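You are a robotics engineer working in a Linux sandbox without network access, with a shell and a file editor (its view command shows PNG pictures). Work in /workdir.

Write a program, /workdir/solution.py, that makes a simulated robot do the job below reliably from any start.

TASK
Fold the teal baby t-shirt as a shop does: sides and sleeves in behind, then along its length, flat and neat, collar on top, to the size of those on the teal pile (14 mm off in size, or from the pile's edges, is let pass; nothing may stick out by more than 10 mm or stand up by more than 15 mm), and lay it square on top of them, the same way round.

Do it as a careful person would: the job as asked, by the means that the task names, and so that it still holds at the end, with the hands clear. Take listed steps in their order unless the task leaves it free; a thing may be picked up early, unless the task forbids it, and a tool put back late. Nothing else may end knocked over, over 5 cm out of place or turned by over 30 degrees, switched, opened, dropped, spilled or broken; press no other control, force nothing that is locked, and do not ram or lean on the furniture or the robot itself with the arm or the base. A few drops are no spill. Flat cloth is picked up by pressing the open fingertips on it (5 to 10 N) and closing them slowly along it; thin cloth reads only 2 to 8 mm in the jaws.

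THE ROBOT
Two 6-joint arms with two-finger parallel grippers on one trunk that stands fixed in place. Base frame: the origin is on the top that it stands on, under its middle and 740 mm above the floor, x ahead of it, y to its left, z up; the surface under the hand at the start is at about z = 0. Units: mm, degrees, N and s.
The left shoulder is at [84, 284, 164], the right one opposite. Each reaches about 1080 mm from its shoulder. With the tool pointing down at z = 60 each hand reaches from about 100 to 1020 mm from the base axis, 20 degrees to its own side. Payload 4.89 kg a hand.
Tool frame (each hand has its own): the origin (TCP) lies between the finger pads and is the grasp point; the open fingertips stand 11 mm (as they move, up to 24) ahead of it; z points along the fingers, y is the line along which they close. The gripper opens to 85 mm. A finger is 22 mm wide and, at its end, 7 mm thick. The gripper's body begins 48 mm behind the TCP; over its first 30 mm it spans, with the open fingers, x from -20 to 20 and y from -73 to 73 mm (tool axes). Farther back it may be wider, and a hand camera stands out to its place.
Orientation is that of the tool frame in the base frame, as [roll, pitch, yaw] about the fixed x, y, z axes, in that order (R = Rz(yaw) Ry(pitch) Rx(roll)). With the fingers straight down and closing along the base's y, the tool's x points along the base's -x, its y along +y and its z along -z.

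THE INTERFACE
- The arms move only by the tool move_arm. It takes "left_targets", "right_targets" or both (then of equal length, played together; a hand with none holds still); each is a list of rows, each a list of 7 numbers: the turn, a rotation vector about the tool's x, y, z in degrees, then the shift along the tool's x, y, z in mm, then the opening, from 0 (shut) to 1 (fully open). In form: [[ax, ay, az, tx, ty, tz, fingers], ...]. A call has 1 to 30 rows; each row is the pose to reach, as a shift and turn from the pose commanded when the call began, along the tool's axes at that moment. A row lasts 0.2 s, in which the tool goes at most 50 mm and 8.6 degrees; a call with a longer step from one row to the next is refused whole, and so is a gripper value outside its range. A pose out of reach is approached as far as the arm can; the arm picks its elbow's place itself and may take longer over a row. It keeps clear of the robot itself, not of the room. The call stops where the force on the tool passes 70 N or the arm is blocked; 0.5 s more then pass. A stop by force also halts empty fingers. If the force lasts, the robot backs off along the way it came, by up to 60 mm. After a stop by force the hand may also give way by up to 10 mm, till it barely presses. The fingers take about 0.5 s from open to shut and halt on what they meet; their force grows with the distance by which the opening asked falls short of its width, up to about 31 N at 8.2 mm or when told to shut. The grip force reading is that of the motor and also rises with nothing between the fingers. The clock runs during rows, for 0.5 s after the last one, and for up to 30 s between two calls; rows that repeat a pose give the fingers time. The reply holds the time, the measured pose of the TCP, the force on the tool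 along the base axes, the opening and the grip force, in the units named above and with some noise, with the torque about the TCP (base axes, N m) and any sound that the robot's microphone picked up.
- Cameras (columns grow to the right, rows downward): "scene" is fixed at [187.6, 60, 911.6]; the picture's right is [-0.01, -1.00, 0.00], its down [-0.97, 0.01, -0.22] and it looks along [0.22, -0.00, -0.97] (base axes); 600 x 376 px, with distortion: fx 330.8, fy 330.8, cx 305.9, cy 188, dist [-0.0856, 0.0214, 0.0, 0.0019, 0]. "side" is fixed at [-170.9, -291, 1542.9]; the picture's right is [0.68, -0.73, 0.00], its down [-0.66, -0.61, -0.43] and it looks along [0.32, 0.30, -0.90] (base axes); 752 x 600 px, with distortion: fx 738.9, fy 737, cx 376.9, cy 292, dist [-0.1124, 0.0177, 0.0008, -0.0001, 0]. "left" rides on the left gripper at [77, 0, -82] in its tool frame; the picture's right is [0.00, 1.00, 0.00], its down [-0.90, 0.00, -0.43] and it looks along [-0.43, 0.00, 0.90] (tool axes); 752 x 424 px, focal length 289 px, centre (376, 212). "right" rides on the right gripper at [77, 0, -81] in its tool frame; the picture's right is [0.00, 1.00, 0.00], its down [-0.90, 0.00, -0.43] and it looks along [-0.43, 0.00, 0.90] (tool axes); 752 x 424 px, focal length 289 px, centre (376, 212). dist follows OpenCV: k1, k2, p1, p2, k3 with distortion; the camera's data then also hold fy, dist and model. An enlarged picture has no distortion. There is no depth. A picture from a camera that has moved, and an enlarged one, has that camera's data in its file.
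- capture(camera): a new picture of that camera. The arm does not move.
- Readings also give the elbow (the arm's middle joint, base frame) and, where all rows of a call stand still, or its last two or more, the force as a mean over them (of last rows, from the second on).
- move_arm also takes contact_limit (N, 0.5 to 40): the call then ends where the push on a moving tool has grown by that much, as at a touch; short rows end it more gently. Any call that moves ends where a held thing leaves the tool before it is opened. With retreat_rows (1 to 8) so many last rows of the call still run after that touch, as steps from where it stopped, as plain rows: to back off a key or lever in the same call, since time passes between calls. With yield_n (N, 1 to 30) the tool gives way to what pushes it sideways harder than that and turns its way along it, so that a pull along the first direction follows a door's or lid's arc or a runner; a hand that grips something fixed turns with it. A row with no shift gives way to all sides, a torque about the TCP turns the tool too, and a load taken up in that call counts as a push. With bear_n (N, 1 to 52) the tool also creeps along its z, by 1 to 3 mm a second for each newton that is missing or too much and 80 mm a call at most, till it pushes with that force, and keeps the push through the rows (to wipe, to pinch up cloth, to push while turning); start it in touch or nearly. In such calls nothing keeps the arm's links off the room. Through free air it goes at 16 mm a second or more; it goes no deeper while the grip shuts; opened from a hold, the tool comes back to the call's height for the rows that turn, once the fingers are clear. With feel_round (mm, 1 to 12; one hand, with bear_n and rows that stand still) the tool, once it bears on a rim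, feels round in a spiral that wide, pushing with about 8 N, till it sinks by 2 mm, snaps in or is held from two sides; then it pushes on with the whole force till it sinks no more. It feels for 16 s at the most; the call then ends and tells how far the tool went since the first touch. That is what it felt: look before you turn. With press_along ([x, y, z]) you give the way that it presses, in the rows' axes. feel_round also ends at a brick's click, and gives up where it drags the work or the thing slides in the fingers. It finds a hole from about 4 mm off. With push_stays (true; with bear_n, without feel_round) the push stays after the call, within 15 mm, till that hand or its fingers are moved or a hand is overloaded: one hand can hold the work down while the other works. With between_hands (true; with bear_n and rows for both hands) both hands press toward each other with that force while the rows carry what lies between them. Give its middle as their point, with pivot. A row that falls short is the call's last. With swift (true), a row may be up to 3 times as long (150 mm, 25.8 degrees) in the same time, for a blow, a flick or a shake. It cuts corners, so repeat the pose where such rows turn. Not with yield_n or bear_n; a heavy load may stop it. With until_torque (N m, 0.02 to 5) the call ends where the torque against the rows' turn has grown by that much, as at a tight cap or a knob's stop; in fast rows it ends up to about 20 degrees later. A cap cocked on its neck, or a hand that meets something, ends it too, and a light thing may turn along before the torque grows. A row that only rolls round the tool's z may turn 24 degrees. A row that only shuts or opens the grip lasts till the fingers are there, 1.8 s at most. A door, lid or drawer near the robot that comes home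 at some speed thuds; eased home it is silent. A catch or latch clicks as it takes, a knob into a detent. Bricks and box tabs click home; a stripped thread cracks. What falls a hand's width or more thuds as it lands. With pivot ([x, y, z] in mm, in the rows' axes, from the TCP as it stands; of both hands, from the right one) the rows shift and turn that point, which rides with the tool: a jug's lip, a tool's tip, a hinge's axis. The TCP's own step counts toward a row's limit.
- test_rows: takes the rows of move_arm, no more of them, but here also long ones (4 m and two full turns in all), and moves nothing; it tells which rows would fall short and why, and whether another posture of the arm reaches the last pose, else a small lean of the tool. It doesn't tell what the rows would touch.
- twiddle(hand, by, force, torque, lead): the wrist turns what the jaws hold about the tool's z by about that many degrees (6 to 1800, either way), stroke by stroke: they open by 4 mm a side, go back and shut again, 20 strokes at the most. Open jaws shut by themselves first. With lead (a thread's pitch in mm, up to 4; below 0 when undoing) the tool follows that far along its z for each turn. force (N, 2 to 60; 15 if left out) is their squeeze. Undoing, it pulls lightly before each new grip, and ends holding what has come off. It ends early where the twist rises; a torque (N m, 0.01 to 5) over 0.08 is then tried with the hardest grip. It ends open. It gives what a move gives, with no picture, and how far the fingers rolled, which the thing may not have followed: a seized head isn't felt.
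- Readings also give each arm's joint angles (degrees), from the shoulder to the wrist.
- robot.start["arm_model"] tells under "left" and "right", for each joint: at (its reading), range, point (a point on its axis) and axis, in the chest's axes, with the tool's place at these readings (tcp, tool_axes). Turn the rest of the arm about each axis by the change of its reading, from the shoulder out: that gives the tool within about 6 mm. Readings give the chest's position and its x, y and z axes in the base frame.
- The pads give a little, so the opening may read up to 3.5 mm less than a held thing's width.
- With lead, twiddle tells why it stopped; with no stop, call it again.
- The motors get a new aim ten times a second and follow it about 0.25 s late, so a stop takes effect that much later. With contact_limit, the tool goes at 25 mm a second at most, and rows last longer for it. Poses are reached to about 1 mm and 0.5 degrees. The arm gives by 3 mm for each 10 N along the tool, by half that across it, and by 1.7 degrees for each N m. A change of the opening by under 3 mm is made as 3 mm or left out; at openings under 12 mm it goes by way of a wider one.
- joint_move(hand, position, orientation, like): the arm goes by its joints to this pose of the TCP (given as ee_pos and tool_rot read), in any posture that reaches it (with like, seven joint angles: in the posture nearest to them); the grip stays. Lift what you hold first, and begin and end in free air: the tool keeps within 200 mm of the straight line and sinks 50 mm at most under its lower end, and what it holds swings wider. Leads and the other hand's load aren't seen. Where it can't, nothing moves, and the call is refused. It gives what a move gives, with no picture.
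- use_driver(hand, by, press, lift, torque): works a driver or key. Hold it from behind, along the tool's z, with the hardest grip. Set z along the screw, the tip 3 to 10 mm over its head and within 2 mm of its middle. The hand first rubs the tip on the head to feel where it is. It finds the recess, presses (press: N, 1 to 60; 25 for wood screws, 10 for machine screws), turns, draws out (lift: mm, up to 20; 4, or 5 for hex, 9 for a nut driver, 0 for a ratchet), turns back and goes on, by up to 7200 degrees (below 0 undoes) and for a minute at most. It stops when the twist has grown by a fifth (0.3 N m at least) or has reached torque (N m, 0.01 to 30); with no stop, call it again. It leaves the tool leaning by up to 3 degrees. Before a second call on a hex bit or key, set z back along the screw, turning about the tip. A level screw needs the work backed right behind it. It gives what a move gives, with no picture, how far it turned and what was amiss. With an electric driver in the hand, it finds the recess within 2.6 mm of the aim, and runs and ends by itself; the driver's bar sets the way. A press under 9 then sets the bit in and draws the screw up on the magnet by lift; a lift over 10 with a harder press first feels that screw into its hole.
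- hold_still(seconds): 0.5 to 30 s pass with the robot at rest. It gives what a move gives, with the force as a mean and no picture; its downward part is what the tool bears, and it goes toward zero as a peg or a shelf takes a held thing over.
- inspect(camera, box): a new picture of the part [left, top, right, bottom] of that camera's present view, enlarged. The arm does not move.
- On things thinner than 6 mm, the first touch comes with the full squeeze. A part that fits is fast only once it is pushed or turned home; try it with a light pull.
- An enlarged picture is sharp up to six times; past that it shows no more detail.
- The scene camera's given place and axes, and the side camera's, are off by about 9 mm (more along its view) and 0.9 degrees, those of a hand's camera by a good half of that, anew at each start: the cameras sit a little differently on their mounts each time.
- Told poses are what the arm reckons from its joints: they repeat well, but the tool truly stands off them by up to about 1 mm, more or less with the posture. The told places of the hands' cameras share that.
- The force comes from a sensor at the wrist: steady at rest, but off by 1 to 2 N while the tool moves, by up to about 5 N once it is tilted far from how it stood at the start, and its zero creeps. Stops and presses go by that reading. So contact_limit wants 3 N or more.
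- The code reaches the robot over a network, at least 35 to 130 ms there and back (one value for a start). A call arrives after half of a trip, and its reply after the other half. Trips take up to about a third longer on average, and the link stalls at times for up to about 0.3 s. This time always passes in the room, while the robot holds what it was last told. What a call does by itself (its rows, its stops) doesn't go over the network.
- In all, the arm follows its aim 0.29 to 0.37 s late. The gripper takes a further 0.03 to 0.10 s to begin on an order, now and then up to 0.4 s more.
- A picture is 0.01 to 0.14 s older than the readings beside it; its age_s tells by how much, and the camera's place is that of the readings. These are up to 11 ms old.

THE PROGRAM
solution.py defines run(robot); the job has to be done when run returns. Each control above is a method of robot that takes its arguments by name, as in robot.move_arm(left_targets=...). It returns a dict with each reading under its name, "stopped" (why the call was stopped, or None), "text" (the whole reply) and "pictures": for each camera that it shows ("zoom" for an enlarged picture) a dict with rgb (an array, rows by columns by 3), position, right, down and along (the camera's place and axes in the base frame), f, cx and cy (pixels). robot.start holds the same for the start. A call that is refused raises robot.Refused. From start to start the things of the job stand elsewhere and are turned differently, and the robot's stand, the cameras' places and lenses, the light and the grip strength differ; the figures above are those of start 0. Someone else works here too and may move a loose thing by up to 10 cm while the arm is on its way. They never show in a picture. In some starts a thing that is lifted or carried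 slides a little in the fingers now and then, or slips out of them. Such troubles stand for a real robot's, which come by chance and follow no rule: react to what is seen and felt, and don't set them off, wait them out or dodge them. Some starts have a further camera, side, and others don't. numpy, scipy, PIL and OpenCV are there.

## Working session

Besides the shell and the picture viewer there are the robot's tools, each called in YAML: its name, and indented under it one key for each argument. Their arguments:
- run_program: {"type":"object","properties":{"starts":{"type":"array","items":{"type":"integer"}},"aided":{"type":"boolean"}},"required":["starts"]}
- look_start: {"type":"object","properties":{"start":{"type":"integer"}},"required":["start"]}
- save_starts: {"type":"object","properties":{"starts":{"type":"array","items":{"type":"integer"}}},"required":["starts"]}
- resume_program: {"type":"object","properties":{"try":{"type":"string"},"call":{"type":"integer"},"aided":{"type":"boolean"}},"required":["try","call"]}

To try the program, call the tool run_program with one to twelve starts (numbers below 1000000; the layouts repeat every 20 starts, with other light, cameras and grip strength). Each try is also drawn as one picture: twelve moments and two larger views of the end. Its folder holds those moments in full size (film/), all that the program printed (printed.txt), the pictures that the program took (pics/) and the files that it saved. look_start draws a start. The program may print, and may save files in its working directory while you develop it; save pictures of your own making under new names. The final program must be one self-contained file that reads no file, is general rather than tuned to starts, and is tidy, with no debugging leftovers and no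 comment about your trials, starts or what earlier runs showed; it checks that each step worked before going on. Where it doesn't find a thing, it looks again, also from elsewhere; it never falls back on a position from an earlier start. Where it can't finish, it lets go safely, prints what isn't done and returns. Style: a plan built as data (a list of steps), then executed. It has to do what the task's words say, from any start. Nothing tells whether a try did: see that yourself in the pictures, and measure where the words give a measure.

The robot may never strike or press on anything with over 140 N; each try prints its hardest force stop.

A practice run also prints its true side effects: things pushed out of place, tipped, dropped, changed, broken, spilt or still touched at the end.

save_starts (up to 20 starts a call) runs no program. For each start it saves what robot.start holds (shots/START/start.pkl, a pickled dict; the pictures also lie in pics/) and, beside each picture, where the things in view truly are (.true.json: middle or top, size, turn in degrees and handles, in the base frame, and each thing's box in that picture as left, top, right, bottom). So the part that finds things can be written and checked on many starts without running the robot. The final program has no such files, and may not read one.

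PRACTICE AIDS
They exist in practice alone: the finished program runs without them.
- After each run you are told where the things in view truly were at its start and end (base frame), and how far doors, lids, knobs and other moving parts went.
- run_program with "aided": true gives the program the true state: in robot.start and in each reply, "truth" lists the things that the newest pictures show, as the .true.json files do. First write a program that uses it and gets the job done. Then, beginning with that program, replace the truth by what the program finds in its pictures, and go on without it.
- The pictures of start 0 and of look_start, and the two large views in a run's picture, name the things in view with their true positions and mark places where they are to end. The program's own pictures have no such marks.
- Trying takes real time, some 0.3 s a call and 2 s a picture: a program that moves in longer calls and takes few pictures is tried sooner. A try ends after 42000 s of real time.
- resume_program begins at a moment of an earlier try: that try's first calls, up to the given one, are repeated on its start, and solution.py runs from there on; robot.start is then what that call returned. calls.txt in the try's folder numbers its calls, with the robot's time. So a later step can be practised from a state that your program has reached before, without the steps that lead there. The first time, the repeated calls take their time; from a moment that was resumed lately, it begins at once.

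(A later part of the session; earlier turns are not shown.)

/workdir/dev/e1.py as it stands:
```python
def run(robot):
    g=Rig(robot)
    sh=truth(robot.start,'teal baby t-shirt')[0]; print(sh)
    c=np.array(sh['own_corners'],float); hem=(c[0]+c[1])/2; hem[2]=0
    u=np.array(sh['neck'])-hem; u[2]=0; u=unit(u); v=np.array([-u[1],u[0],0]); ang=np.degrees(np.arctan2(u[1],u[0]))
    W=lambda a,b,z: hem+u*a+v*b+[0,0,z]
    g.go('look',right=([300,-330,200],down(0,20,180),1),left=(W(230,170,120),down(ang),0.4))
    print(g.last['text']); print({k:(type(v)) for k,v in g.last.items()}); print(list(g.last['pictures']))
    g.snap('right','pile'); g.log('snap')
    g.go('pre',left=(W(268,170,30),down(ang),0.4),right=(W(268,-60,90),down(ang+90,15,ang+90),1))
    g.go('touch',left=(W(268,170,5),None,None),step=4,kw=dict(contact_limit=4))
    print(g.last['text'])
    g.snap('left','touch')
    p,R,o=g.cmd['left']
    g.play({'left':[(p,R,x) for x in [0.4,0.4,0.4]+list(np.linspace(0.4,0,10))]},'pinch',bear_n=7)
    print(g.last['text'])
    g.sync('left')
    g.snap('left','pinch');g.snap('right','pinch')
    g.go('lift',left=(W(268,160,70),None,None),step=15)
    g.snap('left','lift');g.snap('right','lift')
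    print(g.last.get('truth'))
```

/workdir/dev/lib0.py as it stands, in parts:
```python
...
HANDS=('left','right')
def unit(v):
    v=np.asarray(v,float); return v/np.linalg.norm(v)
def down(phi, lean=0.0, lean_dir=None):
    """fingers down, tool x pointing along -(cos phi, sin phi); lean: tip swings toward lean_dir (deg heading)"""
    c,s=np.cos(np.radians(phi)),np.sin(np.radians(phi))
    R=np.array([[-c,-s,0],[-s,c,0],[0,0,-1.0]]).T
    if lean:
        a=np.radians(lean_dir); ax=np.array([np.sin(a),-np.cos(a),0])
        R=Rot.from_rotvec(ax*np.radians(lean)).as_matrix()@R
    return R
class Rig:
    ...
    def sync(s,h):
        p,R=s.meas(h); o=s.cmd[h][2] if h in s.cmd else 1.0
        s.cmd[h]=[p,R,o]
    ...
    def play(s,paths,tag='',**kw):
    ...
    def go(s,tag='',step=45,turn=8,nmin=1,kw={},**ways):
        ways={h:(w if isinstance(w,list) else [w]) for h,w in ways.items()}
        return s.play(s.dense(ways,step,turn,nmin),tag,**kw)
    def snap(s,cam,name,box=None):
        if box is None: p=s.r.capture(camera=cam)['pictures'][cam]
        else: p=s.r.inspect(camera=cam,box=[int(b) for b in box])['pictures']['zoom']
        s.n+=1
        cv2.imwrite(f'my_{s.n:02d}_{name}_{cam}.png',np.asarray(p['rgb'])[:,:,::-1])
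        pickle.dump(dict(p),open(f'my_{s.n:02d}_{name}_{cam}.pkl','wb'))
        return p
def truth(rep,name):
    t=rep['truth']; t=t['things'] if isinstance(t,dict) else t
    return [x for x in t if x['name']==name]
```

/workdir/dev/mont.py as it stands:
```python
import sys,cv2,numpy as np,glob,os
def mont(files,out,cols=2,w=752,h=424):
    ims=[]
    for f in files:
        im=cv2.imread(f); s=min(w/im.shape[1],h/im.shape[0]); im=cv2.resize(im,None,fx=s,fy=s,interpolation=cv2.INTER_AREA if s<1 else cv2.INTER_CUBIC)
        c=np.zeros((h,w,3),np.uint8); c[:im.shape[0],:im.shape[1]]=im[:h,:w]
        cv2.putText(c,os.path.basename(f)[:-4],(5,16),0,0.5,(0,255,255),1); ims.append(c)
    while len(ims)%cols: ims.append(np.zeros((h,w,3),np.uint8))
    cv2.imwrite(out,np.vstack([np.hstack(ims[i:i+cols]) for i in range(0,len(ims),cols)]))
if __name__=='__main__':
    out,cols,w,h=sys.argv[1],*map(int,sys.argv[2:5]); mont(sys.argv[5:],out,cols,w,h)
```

View /workdir/view/a.png

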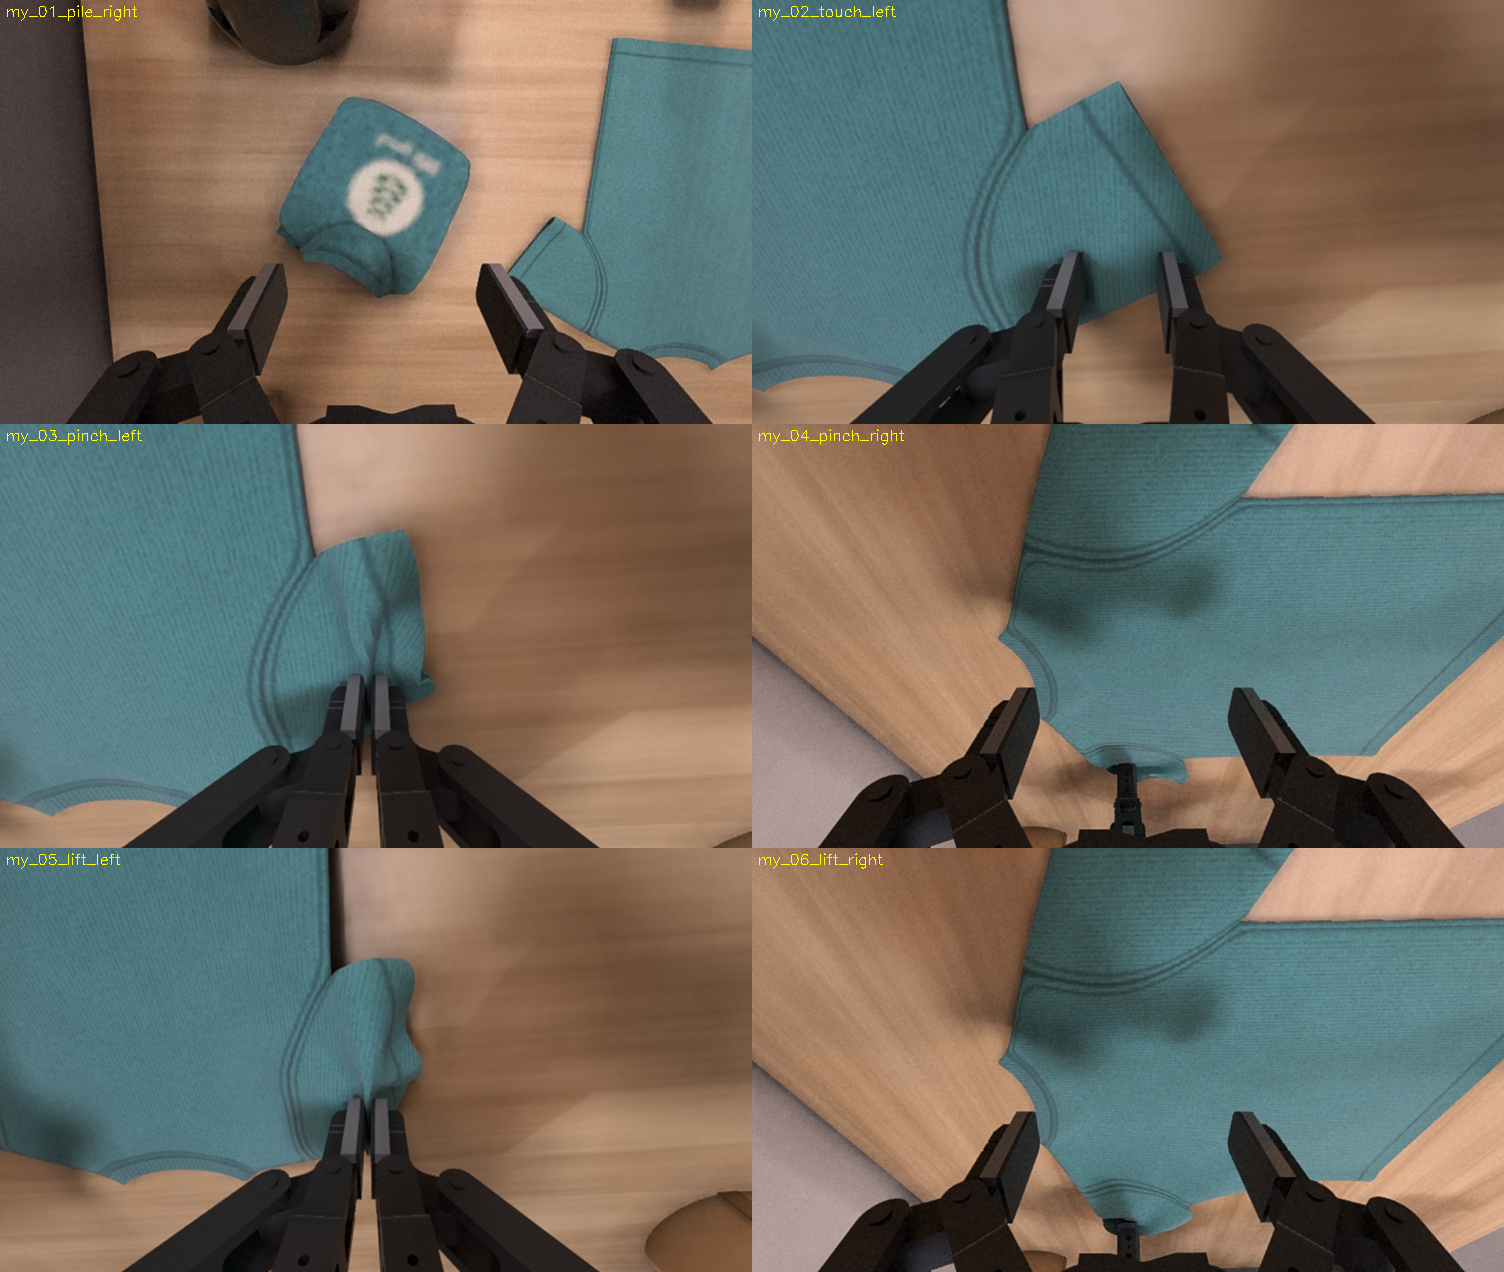

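```bash
cd /workdir/dev; which gcc g++ cc clang; python3 -c "import numba" ; python3 -c "import matplotlib; print('mpl')"; python3 -c "import skimage"; cat > vis.py <<'E'
import numpy as np, cv2, pickle, json, glob
def project(pic,P):
    d=np.asarray(P,float)-np.asarray(pic['position'],float)
    z=d@np.asarray(pic['along'],float); x=d@np.asarray(pic['right'],float)/z; y=d@np.asarray(pic['down'],float)/z
    if pic.get('dist') is not None:
        k1,k2,p1,p2,k3=pic['dist']; r2=x*x+y*y; g=1+k1*r2+k2*r2**2+k3*r2**3
        x,y=x*g+2*p1*x*y+p2*(r2+2*x*x), y*g+p1*(r2+2*y*y)+2*p2*x*y
    return np.stack([pic['f']*x+pic['cx'],pic.get('fy',pic['f'])*y+pic['cy']],-1),z
def ortho(pic,o,ang,ur,vr,z=2,s=1.0):
    """picture with u up, v to the left"""
    c,sn=np.cos(np.radians(ang)),np.sin(np.radians(ang))
    U,V=np.meshgrid(np.arange(ur[1],ur[0],-s),np.arange(vr[1],vr[0],-s),indexing='ij')
    P=np.stack([o[0]+c*U-sn*V,o[1]+sn*U+c*V,np.full(U.shape,float(z))],-1)
    px,zz=project(pic,P); px[zz<5]=-10
    return cv2.remap(np.ascontiguousarray(pic['rgb']),px[...,0].astype('f4'),px[...,1].astype('f4'),cv2.INTER_CUBIC)
def grid(im,ur,vr,s,step=50):
    im=im.copy()
    for u in range(int(np.ceil(ur[0]/step))*step,ur[1],step):
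        y=int(round((ur[1]-u)/s)); im[y:y+1,::4]=(255,255,0); cv2.putText(im,str(u),(0,y),0,0.35,(255,255,255),1)
    for v in range(int(np.ceil(vr[0]/step))*step,vr[1],step):
        x=int(round((vr[1]-v)/s)); im[::4,x:x+1]=(255,255,0); cv2.putText(im,str(v),(x,10),0,0.35,(255,255,255),1)
    return im
def things(s):
    out={}
    for f in glob.glob(f'/workdir/shots/{s}/pics/*.true.json'):
        for t in json.load(open(f))['things']: out[(t['name'],tuple(t['centre']))]=t
    return list(out.values())
def frame(s):
    sh=[t for t in things(s) if t['name']=='teal baby t-shirt'][0]
    c=np.array(sh['own_corners']); hem=(c[0]+c[1])/2; u=np.array(sh['neck'])-hem
    return hem[:2],np.degrees(np.arctan2(u[1],u[0])),sh
def pile(s):
    return max([t for t in things(s) if t['name'].startswith('folded')],key=lambda t:t['centre'][2])
def start(s): return pickle.load(open(f'/workdir/shots/{s}/start.pkl','rb'))
E
python3 - <<'E'
from vis import *
for s in range(20):
    o,a,sh=frame(s); p=pile(s)
    R=np.array([[np.cos(np.radians(a)),np.sin(np.radians(a))],[-np.sin(np.radians(a)),np.cos(np.radians(a))]])
    oth=[(t['name'][:6],t['centre'][:2]) for t in things(s) if 'shirt' not in t['name'] and t['centre'][2]<200]
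    print(s,o,round(a,1),[np.round(R@(np.array(c[:2])-o)).tolist() for c in sh['own_corners'][1:3]+[sh['neck']]],'pile',p['centre'][:2],p['yaw']+90,oth)
ims=[]
for s in (7,13):
    o,a,sh=frame(s); ims.append(grid(ortho(start(s)['pictures']['scene'],o,a,(-30,390),(-240,240),2,0.6),(-30,390),(-240,240),0.6))
o=pickle.load(open('../runs/002_start0/my_01_pile_right.pkl','rb'))
p=pile(0)
b=grid(ortho(o,p['centre'],p['yaw']+90,(-120,120),(-120,120),35,0.4),(-120,120),(-120,120),0.4,20)
ims2=[]
for s in (0,4,6):
    ims2.append(grid(ortho(start(s)['pictures']['side'],(0,0),0,(-200,800),(-800,700),0,3),(-200,800),(-800,700),3,100))
top=np.hstack(ims); bot=np.zeros((700,top.shape[1],3),np.uint8); bot[:600,:600]=b
bot[:334,600:1100]=ims2[0]; bot[:334,1100:1600]=ims2[1]; bot[340:674,600:1100]=ims2[2]
cv2.imwrite('../view/a.png',np.vstack([top,bot])[:,:,::-1])
E
```

```text
0 [113.   50.5] -4.1 [[0.0, 135.0], [270.0, 209.0], [343.0, 0.0]] pile [273.0, -330.0] -27.0 [('parcel', [567.0, 460.0])]
1 [150.5  25.5] 24.4 [[-0.0, 134.0], [270.0, 209.0], [343.0, 0.0]] pile [297.0, -384.0] 19.0 [('parcel', [567.0, 460.0])]
2 [188. 111.] -10.9 [[0.0, 135.0], [270.0, 209.0], [342.0, 0.0]] pile [374.0, -366.0] 11.0 [('parcel', [567.0, 460.0])]
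3 [228. 133.] -16.4 [[-0.0, 134.0], [270.0, 209.0], [343.0, -0.0]] pile [366.0, -380.0] -28.0 [('parcel', [667.0, 460.0]), ('parcel', [662.0, -490.0])]
4 [ 61.5 135.5] 7.8 [[-0.0, 135.0], [269.0, 210.0], [343.0, -0.0]] pile [287.0, -335.0] -1.0 [('parcel', [517.0, 510.0])]
5 [166.5  46.5] 14.5 [[0.0, 135.0], [270.0, 209.0], [342.0, 0.0]] pile [252.0, -332.0] 9.0 [('parcel', [567.0, 460.0])]
6 [159.5  56.5] 1.9 [[0.0, 135.0], [270.0, 210.0], [343.0, 0.0]] pile [265.0, -357.0] 3.0 [('parcel', [567.0, 460.0])]
7 [233.  181.5] -19.8 [[0.0, 135.0], [270.0, 209.0], [343.0, 0.0]] pile [314.0, -338.0] 9.0 [('parcel', [667.0, 460.0])]
8 [151.5  44.5] 12.7 [[0.0, 135.0], [270.0, 209.0], [343.0, 0.0]] pile [274.0, -328.0] 9.0 [('parcel', [567.0, 510.0])]
9 [170.5  45.5] 0.8 [[0.0, 135.0], [270.0, 209.0], [343.0, -0.0]] pile [413.0, -284.0] 26.0 [('parcel', [567.0, 460.0])]
10 [73. 57.] 9.4 [[0.0, 135.0], [270.0, 209.0], [343.0, 0.0]] pile [301.0, -342.0] -23.0 [('parcel', [567.0, 460.0]), ('parcel', [562.0, -490.0])]
11 [193. 129.] -11.1 [[0.0, 135.0], [270.0, 209.0], [342.0, -0.0]] pile [189.0, -210.0] -11.0 [('parcel', [567.0, 460.0])]
12 [284. 151.] -5.5 [[0.0, 135.0], [270.0, 209.0], [344.0, -0.0]] pile [290.0, -345.0] -5.0 [('parcel', [667.0, 460.0])]
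13 [160.   92.5] 2.4 [[-0.0, 135.0], [269.0, 209.0], [342.0, 0.0]] pile [241.0, -269.0] -11.0 [('parcel', [617.0, 460.0])]
14 [205.   83.5] 18.8 [[0.0, 135.0], [271.0, 209.0], [343.0, -0.0]] pile [363.0, -311.0] -37.0 [('parcel', [617.0, 510.0]), ('parcel', [612.0, -440.0])]
15 [201.   84.5] 7.1 [[-0.0, 135.0], [270.0, 210.0], [343.0, -0.0]] pile [303.0, -371.0] -23.0 [('parcel', [667.0, 460.0])]
16 [164.5  88.5] -8.3 [[0.0, 135.0], [270.0, 210.0], [343.0, 0.0]] pile [288.0, -249.0] 23.0 [('parcel', [617.0, 460.0]), ('parcel', [612.0, -490.0])]
17 [99.5 34.5] -2.1 [[-0.0, 135.0], [270.0, 209.0], [343.0, -0.0]] pile [320.0, -308.0] 29.0 [('parcel', [567.0, 460.0])]
18 [128. 128.] -21.7 [[0.0, 135.0], [270.0, 209.0], [343.0, 0.0]] pile [333.0, -271.0] -16.0 [('parcel', [567.0, 460.0])]
19 [197.5 148.5] -23.3 [[0.0, 135.0], [270.0, 209.0], [342.0, 0.0]] pile [334.0, -258.0] -1.0 [('parcel', [567.0, 460.0]), ('parcel', [562.0, -490.0])]which: no gcc in (/usr/local/sbin:/usr/local/bin:/usr/sbin:/usr/bin:/sbin:/bin)
which: no g++ in (/usr/local/sbin:/usr/local/bin:/usr/sbin:/usr/bin:/sbin:/bin)
which: no cc in (/usr/local/sbin:/usr/local/bin:/usr/sbin:/usr/bin:/sbin:/bin)
which: no clang in (/usr/local/sbin:/usr/local/bin:/usr/sbin:/usr/bin:/sbin:/bin)
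Traceback (most recent call last):
  File "<string>", line 1, in <module>
    import numba
ModuleNotFoundError: No module named 'numba'
Traceback (most recent call last):
  File "<string>", line 1, in <module>
    import matplotlib; print('mpl')
    ^^^^^^^^^^^^^^^^^
ModuleNotFoundError: No module named 'matplotlib'
Traceback (most recent call last):
  File "<string>", line 1, in <module>
    import skimage
ModuleNotFoundError: No module named 'skimage'
```

View /workdir/view/a.png

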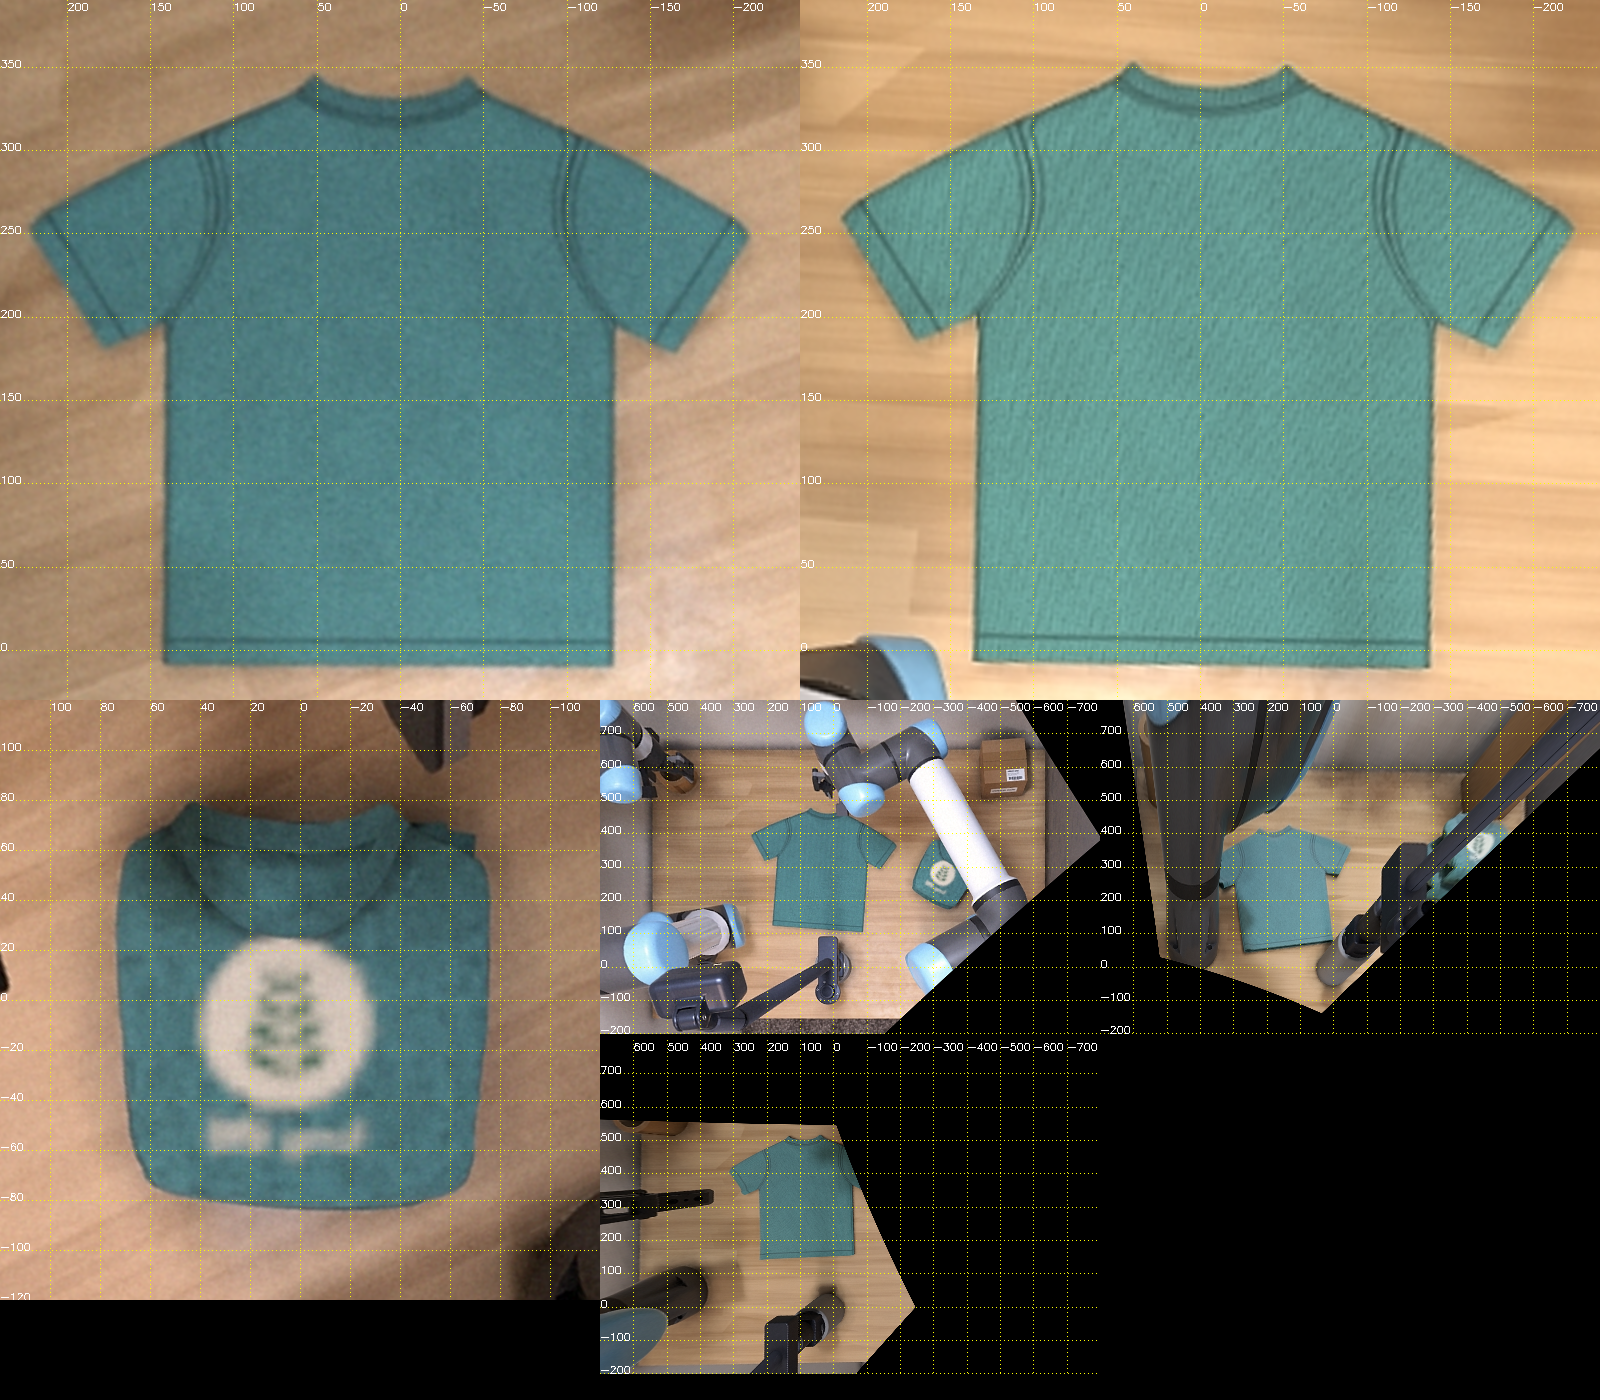

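```bash
cd /workdir/dev; cat > kin.py <<'E'
import numpy as np
from scipy.spatial.transform import Rotation as Rot
from vis import start
from lib0 import down, unit
M=start(0)['arm_model']
def rod(a,t):
    K=np.array([[0,-a[2],a[1]],[a[2],0,-a[0]],[-a[1],a[0],0]]); return np.eye(3)+np.sin(t)*K+(1-np.cos(t))*K@K
class Arm:
    def __init__(s,h):
        m=M[h]; s.h=h; idx=[0,1,3,4,5,6]
        s.at=np.array(m['at'])[idx]; s.pt=np.array(m['point'])[idx]+[0,0,164]; s.ax=np.array([unit(m['axis'][i]) for i in idx]); s.rng=np.array(m['range'])[idx]
        s.tcp=np.array(m['tcp'])+[0,0,164]; s.R=np.array(m['tool_axes']).T
    def fk(s,q):
        R=np.eye(3); t=np.zeros(3); P=[];A=[]
        for i in range(6):
            P.append(R@s.pt[i]+t); A.append(R@s.ax[i])
            r=rod(s.ax[i],np.radians(q[i]-s.at[i])); t=t+R@(s.pt[i]-r@s.pt[i]); R=R@r
        return R@s.tcp+t,R@s.R,np.array(P),np.array(A)
    def ik(s,p,R,q=None):
        q=s.at.copy() if q is None else q.copy()
        for it in range(80):
            p0,R0,P,A=s.fk(q)
            e=np.r_[(p-p0)/300,Rot.from_matrix(R@R0.T).as_rotvec()]
            n=np.linalg.norm(e)
            if n<1e-3: return q,True
            if n>0.3: e*=0.3/n
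            J=np.vstack([np.cross(A,p0-P).T/300,A.T])
            q=np.clip(q+np.degrees(J.T@np.linalg.solve(J@J.T+1e-4*np.eye(6),e)),s.rng[:,0],s.rng[:,1])
        return q,False
    def caps(s,q):
        p,R,P,A=s.fk(q); z=R[:,2]
        sgn=np.sign((P[1]-P[0])@A[1]); o=A[1]*sgn   # toward the shoulder's offset
        el2=P[2]+o*138
        return dict(base=(P[0]*[1,1,0],P[0]+[0,0,20],70),shoulder=(P[0],P[1]+o*30,62),upper=(P[1],el2,52),elbow=(el2+o*20,P[2],60),fore=(P[2],P[3],42),
          w1=(P[3]-o*15,P[4],42),w2=(P[4]-unit(P[5]-P[4])*25,P[4]+(P[5]-P[4])@A[4]*A[4],42),
          w3=(P[5]-z*130,P[5]+z*0,42),grip=(P[5],p-z*85,40),fing=(p-z*60,p+z*15,14),
          kn=(p-z*65+R[:,1]*35,p-z*65-R[:,1]*35,22),cam=(p-z*95+R[:,0]*40,p-z*90+R[:,0]*80,25))
def segd(a,b,c,d):
    t=np.linspace(0,1,15)[:,None]; X=a+(b-a)*t; e=d-c
    s=np.clip((X-c)@e/(e@e+1e-9),0,1)[:,None]
    return np.linalg.norm(X-c-s*e,axis=1).min()
ARM={h:Arm(h) for h in ('left','right')}
POLE=(np.array([-20,0,0.]),np.array([-20,0,900.]),25); CH=(np.array([-30,0,150.]),np.array([50,0,150.]),32)
def clear(poses,q0=None):
    Q={};C={}
    for h,(p,R) in poses.items():
        q,ok=ARM[h].ik(np.asarray(p,float),R,None if q0 is None else q0[h])
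        if not ok: return (-999,h+' unreachable'),None
        Q[h]=q; C[h]=ARM[h].caps(q)
    res=[]
    if len(C)==2:
        for a,x in C['left'].items():
            for b,y in C['right'].items(): res.append((segd(x[0],x[1],y[0],y[1])-x[2]-y[2],f'L{a}-R{b}'))
    for h in C:
        for a,x in C[h].items():
            for nm,y in (('pole',POLE),('chest',CH)): res.append((segd(x[0],x[1],y[0],y[1])-x[2]-y[2],f'{h[0]}{a}-{nm}'))
        for a in ('w2','w3','grip','fing','kn','cam'):
            for b in ('base','shoulder','upper'):
                x,y=C[h][a],C[h][b]; res.append((segd(x[0],x[1],y[0],y[1])-x[2]-y[2],f'{h[0]}{a}-{b}'))
        for a in ('grip','kn','cam'):
            x,y=C[h][a],C[h]['fore']; res.append((segd(x[0],x[1],y[0],y[1])-x[2]-y[2],f'{h[0]}{a}-fore'))
    m=min(res); return (round(m[0]),m[1]),Q
if __name__=='__main__':
    for h in ARM:
        p,R,P,A=ARM[h].fk(ARM[h].at); print(np.round(P),np.round(p))
    print(ARM['left'].fk([13.6,6.2,138.2,144.7,89.9,9.3])[0])
    for hem,ang in (((201,84),7),((160,60),0),((113,50),-4),((150,25),24),((197,148),-23),((128,128),-22),((61,135),8),((73,57),9)):
        u=np.array([np.cos(np.radians(ang)),np.sin(np.radians(ang)),0]); v=np.array([-u[1],u[0],0]); W=lambda a,b,z:np.r_[hem,0]+u*a+v*b+[0,0,z]
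        print(hem,ang)
        for far,near in (('left','right'),('right','left')):
          for sd in (1,-1):
            out=[]
            for (a,b,z,b2,z2) in ((250,205,25,130,25),(250,82,140,82,70),(250,-40,35,35,35)):
                out.append(clear({far:(W(a,sd*b,z),down(ang)),near:(W(15,sd*b2,z2),down(ang))})[0])
            print('   far',far,'side',sd,out)
E
python3 kin.py
```

```text
[[ 60. 420. 164.]
 [ 84. 284. 164.]
 [-65. 390. 569.]
 [316. 459. 510.]
 [339. 334. 510.]
 [437. 352. 410.]] [437. 352. 268.]
[[  60. -420.  164.]
 [  -6. -299.  164.]
 [   6. -441.  585.]
 [ 350. -254.  558.]
 [ 289. -143.  558.]
 [ 377.  -95.  458.]] [377. -95. 316.]
[393.20150982 201.08794116  26.23639189]
(201, 84) 7
   far left side 1 [(-5, 'Lshoulder-Rcam'), (56, 'Lshoulder-Rcam'), (53, 'Lw2-Rw3')]
   far left side -1 [(63, 'rcam-chest'), (40, 'rcam-chest'), (46, 'rcam-chest')]
   far right side 1 [(34, 'lw2-upper'), (88, 'Lw3-Rcam'), (83, 'lcam-chest')]
   far right side -1 [(63, 'lcam-chest'), (40, 'lcam-chest'), (46, 'lcam-chest')]
(160, 60) 0
   far left side 1 [(4, 'Lshoulder-Rcam'), (60, 'Lw2-Rw3'), (51, 'rcam-chest')]
   far left side -1 [(33, 'rcam-chest'), (-6, 'rcam-chest'), (0, 'rcam-chest')]
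   far right side 1 [(40, 'lw2-upper'), (88, 'Lw3-Rcam'), (51, 'lcam-chest')]
   far right side -1 [(33, 'lcam-chest'), (-6, 'lcam-chest'), (0, 'lcam-chest')]
(113, 50) -4
   far left side 1 [(1, 'Lshoulder-Rcam'), (45, 'rw2-pole'), (35, 'rcam-chest')]
   far left side -1 [(26, 'rcam-chest'), (-28, 'rcam-chest'), (-26, 'rcam-chest')]
   far right side 1 [(38, 'lw2-upper'), (73, 'lkn-chest'), (35, 'lcam-chest')]
   far right side -1 [(26, 'lcam-chest'), (-28, 'lcam-chest'), (-26, 'lcam-chest')]
(150, 25) 24
   far left side 1 [(4, 'Lshoulder-Rw3'), (17, 'rcam-chest'), (-10, 'rcam-chest')]
   far left side -1 [(98, 'Lw2-Rw3'), (50, 'rcam-chest'), (12, 'rcam-chest')]
   far right side 1 [(19, 'relbow-pole'), (18, 'lcam-chest'), (-10, 'lcam-chest')]
   far right side -1 [(59, 'Lw3-Rw2'), (50, 'lcam-chest'), (9, 'Lw1-Rw2')]
(197, 148) -23
   far left side 1 [(32, 'relbow-pole'), (44, 'Lw1-Rw1'), (-26, 'Lw1-Rw1')]
   far left side -1 [(2, 'Lw2-Rw1'), (55, 'Lw2-Rw3'), (58, 'Lw2-Rw3')]
   far right side 1 [(39, 'lw2-upper'), (71, 'lcam-shoulder'), (75, 'lw2-upper')]
   far right side -1 [(17, 'lcam-chest'), (56, 'lcam-chest'), (102, 'Lw3-Rw2')]
(128, 128) -22
   far left side 1 [(6, 'Lshoulder-Rcam'), (31, 'Lshoulder-Rcam'), (-27, 'Lw2-Rw1')]
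   far left side -1 [(-29, 'rgrip-chest'), (-2, 'rkn-chest'), (38, 'rw2-pole')]
   far right side 1 [(17, 'lw2-upper'), (43, 'lcam-shoulder'), (65, 'lw2-upper')]
   far right side -1 [(-29, 'lgrip-chest'), (-2, 'lkn-chest'), (47, 'lkn-chest')]
(61, 135) 8
   far left side 1 [(-87, 'Lupper-Rw3'), (-57, 'Lshoulder-Rgrip'), (18, 'rw2-pole')]
   far left side -1 [(-27, 'rgrip-chest'), (-11, 'rcam-chest'), (0, 'rw2-pole')]
   far right side 1 [(-999, 'left unreachable'), (23, 'lcam-shoulder'), (42, 'lw2-upper')]
   far right side -1 [(-27, 'lgrip-chest'), (-11, 'lcam-chest'), (35, 'lgrip-chest')]
(73, 57) 9
   far left side 1 [(-39, 'Lshoulder-Rw3'), (2, 'rw2-pole'), (2, 'rw2-pole')]
   far left side -1 [(18, 'rw3-chest'), (-24, 'rcam-chest'), (-30, 'rcam-chest')]
   far right side 1 [(22, 'relbow-pole'), (57, 'lkn-chest'), (27, 'lgrip-chest')]
   far right side -1 [(18, 'lw3-chest'), (-25, 'lcam-chest'), (-30, 'lcam-chest')]
```

save_starts:
  starts: [35,55,75,95,115,135,155,175,195,215,235]

```text
shots/35: start.pkl, pics/000_scene.true.json, pics/000_right.true.json, pics/000_left.true.json
shots/55: start.pkl, pics/000_scene.true.json, pics/000_right.true.json, pics/000_left.true.json, pics/000_side.true.json
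shots/75: start.pkl, pics/000_scene.true.json, pics/000_right.true.json, pics/000_left.true.json, pics/000_side.true.json
shots/95: start.pkl, pics/000_scene.true.json, pics/000_right.true.json, pics/000_left.true.json, pics/000_side.true.json
shots/115: start.pkl, pics/000_scene.true.json, pics/000_right.true.json, pics/000_left.true.json
shots/135: start.pkl, pics/000_scene.true.json, pics/000_right.true.json, pics/000_left.true.json, pics/000_side.true.json
shots/155: start.pkl, pics/000_scene.true.json, pics/000_right.true.json, pics/000_left.true.json, pics/000_side.true.json
shots/175: start.pkl, pics/000_scene.true.json, pics/000_right.true.json, pics/000_left.true.json
shots/195: start.pkl, pics/000_scene.true.json, pics/000_right.true.json, pics/000_left.true.json, pics/000_side.true.json
shots/215: start.pkl, pics/000_scene.true.json, pics/000_right.true.json, pics/000_left.true.json, pics/000_side.true.json
shots/235: start.pkl, pics/000_scene.true.json, pics/000_right.true.json, pics/000_left.true.json, pics/000_side.true.json
```

```bash
cd /workdir/dev; python3 - <<'E'
from vis import *
import json
K={}
for s in range(15,236,20):
    d=start(s); o,a,sh=frame(s); K[s]=[round(float(x),1) for x in d['pictures']['scene']['position']]
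    print(s,K[s],d['pictures']['scene']['f'],o,round(a,1),pile(s)['centre'],pile(s)['yaw'],d['left_ee_pos'],[t['centre'] for t in things(s) if 'tape' in t['name']])
open('keys.py','w').write('KEYS='+repr(K)+'''
def which(robot):
    p=np.array(robot.start['pictures']['scene']['position'])
    return min(KEYS,key=lambda k:np.linalg.norm(p-KEYS[k]))
''')
E
```

```text
15 [193.8, 147.1, 909.0] 454.2 [201.   84.5] 7.1 [303.0, -371.0, 30.0] -113.0 [563.5, 366.7, 242.9] [[667.0, 460.0, 24.0]]
35 [267.8, 176.7, 911.7] 437.4 [201.   84.5] 7.1 [303.0, -371.0, 30.0] -113.0 [516.5, 309.8, 306.7] [[667.0, 460.0, 24.0]]
55 [129.7, -39.1, 891.8] 427.6 [201.   84.5] 7.1 [303.0, -371.0, 30.0] -113.0 [531.1, 318.3, 297.5] [[667.0, 460.0, 24.0]]Traceback (most recent call last):
  File "<stdin>", line 6, in <module>
  File "/workdir/dev/vis.py", line 33, in pile
    return max([t for t in things(s) if t['name'].startswith('folded')],key=lambda t:t['centre'][2])
ValueError: max() iterable argument is empty
```

```bash
cd /workdir/dev; python3 - <<'E'
from vis import *
import json
K={}
for s in list(range(20))+list(range(35,236,20)):
    d=start(s); K[s]=[round(float(x),1) for x in d['pictures']['scene']['position']]
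    if s%20==15: print(s,K[s],d['pictures']['scene']['f'],[(t['name'][:6],t['centre']) for t in things(s) if t['centre'][2]<100])
open('keys.py','w').write('KEYS='+repr(K)+'''
def which(robot):
    p=np.array(robot.start['pictures']['scene']['position'])
    return min(KEYS,key=lambda k:np.linalg.norm(p-KEYS[k]))
''')
E
cd ..; python3 dev/mont.py view/a.png 4 450 282 shots/{35,55,75,95,115,135,155,175,195,215,235}/pics/000_scene.png shots/75/pics/000_right.png
cd dev; cat >> lib0.py <<'E'
class Frame:
    def __init__(s,o,ang):
        s.o=np.array([o[0],o[1],0.]); s.ang=ang; a=np.radians(ang); s.u=np.array([np.cos(a),np.sin(a),0]); s.v=np.array([-np.sin(a),np.cos(a),0])
    def __call__(s,a,b,z=0): return s.o+s.u*a+s.v*b+np.array([0,0,z])
def shirt_frame(rep):
    sh=truth(rep,'teal baby t-shirt')[0]
    c=np.array(sh['own_corners'],float); hem=(c[0]+c[1])/2; u=np.array(sh['neck'])-hem
    return Frame(hem,np.degrees(np.arctan2(u[1],u[0])))
def reach(w):
    return float(np.interp(w,[0,20,34,50,70,85],[24,23.4,22.3,20,15.5,11]))
def tip(p,R,w):
    return (np.asarray(p,float)-R[:,2]*reach(w),R,w/85.)
def show(g):
    t=[x for x in g.last.get('truth',[]) if x['name']=='teal baby t-shirt']
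    print('    TRUTH',t)
E
cat > e2.py <<'E'
def side_fold(g,W,sd,far,near,lean,inset,name):
    F=84.0; w0=30.0
    R0=down(W.ang)
    edge={far:(256,217.0),near:(14,135.0)}
    outer={h:edge[h][1]+2-inset for h in edge}
    P=lambda h,v,z:W(edge[h][0],sd*v,z)
    g.go('above',**{h:[tip(P(h,outer[h]-w0/2,70),R0,w0),tip(P(h,outer[h]-w0/2,5),R0,w0)] for h in edge})
    ws=[w0]*3+list(np.linspace(w0,0,7))[1:]
    g.play({h:[(tip(P(h,outer[h]-w0+w/2,5),R0,w0)[0],R0,w/85) for w in ws] for h in edge},'pinch',bear_n=6)
    print(g.last['text'][-300:])
    for h in edge: g.sync(h); g.snap(h,name+'pinch')
    paths={h:[] for h in edge}
    N=12
    for h in edge:
        r=outer[h]-w0-F
        for k in range(1,N+1):
            a=np.pi*k/N
            R=down(W.ang,lean*min(1,max(0,(k/N-0.1)/0.8)),W.ang+sd*90)
            paths[h].append(tip(P(h,F+r*np.cos(a),0.8*r*np.sin(a)+3+9*k/N),R,0))
    g.play({h:paths[h][:6] for h in edge},'arc1')
    for h in edge: g.snap(h,name+'mid')
    g.play({h:paths[h][6:] for h in edge},'arc2')
    for h in edge: g.snap(h,name+'down')
    ways={}
    for h in edge:
        p,R,_=g.cmd[h]
        ways[h]=[(p-sd*W.v*4+[0,0,4],R,0.35),(p-sd*W.v*12+[0,0,8],R,0.4),(p-sd*W.v*25+[0,0,30],R,0.4),(p-sd*W.v*25+[0,0,110],R0,0.6)]
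    g.go('release',**ways)
def run(robot):
    g=Rig(robot); k=which(robot); W=shirt_frame(robot.start); print(k,time.time())
    if k in (15,35):
        g.go('up',left=(W(256,200,150),down(W.ang),0.4),right=(W(14,60,150),down(W.ang),0.4))
        side_fold(g,W,1,'left','right',0 if k==15 else 40,0 if k==15 else 8,'L')
        g.go('away',left=(W(200,260,170),down(W.ang+90,0,0) if 0 else down(W.ang),1),right=(W(150,-260,170),down(W.ang),1))
        g.snap('scene','end',[120,60,480,360]); g.snap('left','end'); g.snap('right','end'); show(g)
    else:
        C=W(175,0)
        def pose(h,a,z):
            F=Frame(C,W.ang+a)
            return tip(F(115 if h=='left' else -125,0,z),down(W.ang+a*1.0-0),85)
        g.go('above',**{h:[pose(h,0,130),pose(h,0,5)] for h in HANDS})
        g.play({h:[pose(h,a,5) for a in [0,0,0]+list(np.linspace(0,70,13))[1:]] for h in HANDS},'turn',bear_n=3)
        for h in HANDS: g.sync(h)
        g.go('up',**{h:[pose(h,70,150)] for h in HANDS})
        g.snap('scene','end'); g.snap('left','end'); g.snap('right','end'); show(g)
    print(time.time())
E
cat lib0.py keys.py e2.py > ../solution.py
```

```text
15 [193.8, 147.1, 909.0] 454.2 [('teal b', [382.0, 107.0, 2.0]), ('parcel', [667.0, 460.0, 24.0]), ('folded', [303.0, -371.0, 30.0]), ('folded', [300.0, -371.0, 10.0])]
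35 [267.8, 176.7, 911.7] 437.4 [('teal b', [382.0, 107.0, 2.0]), ('parcel', [667.0, 460.0, 24.0]), ('folded', [303.0, -371.0, 30.0]), ('folded', [300.0, -371.0, 10.0]), ('parcel', [662.0, -490.0, 50.0])]
55 [129.7, -39.1, 891.8] 427.6 [('teal b', [382.0, 107.0, 2.0]), ('parcel', [667.0, 460.0, 24.0]), ('folded', [303.0, -371.0, 30.0]), ('folded', [300.0, -371.0, 10.0]), ('parcel', [662.0, -490.0, 50.0])]
75 [179.1, 243.4, 889.3] 470.8 [('teal b', [382.0, 107.0, 2.0]), ('parcel', [667.0, 460.0, 24.0])]
95 [135.0, 209.1, 894.7] 470.8 [('teal b', [382.0, 107.0, 2.0]), ('parcel', [667.0, 460.0, 24.0]), ('folded', [303.0, -371.0, 30.0]), ('folded', [300.0, -371.0, 10.0]), ('parcel', [662.0, -490.0, 50.0])]
115 [311.7, 115.6, 914.9] 470.8 [('teal b', [382.0, 107.0, 2.0]), ('parcel', [667.0, 460.0, 24.0]), ('folded', [303.0, -371.0, 30.0]), ('folded', [300.0, -371.0, 10.0]), ('parcel', [662.0, -490.0, 50.0])]
135 [88.6, 151.9, 866.1] 461.4 [('teal b', [382.0, 107.0, 2.0]), ('parcel', [667.0, 460.0, 24.0])]
155 [144.8, 199.7, 914.5] 466.3 [('teal b', [382.0, 107.0, 2.0]), ('parcel', [667.0, 460.0, 24.0]), ('folded', [303.0, -371.0, 30.0]), ('folded', [300.0, -371.0, 10.0]), ('parcel', [662.0, -490.0, 50.0])]
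175 [182.0, 112.1, 936.6] 470.8 [('teal b', [382.0, 107.0, 2.0]), ('parcel', [667.0, 460.0, 24.0]), ('folded', [303.0, -371.0, 30.0]), ('folded', [300.0, -371.0, 10.0]), ('parcel', [662.0, -490.0, 50.0])]
195 [232.9, 131.4, 914.8] 410.6 [('teal b', [382.0, 107.0, 2.0]), ('parcel', [667.0, 460.0, 24.0]), ('folded', [303.0, -371.0, 30.0]), ('folded', [300.0, -371.0, 10.0]), ('parcel', [662.0, -490.0, 50.0])]
215 [339.4, 21.0, 946.8] 470.8 [('teal b', [382.0, 107.0, 2.0]), ('parcel', [667.0, 460.0, 24.0]), ('folded', [303.0, -371.0, 30.0]), ('folded', [300.0, -371.0, 10.0]), ('parcel', [662.0, -490.0, 50.0])]
235 [171.7, 129.9, 916.8] 452.7 [('teal b', [382.0, 107.0, 2.0]), ('parcel', [667.0, 460.0, 24.0])]
```

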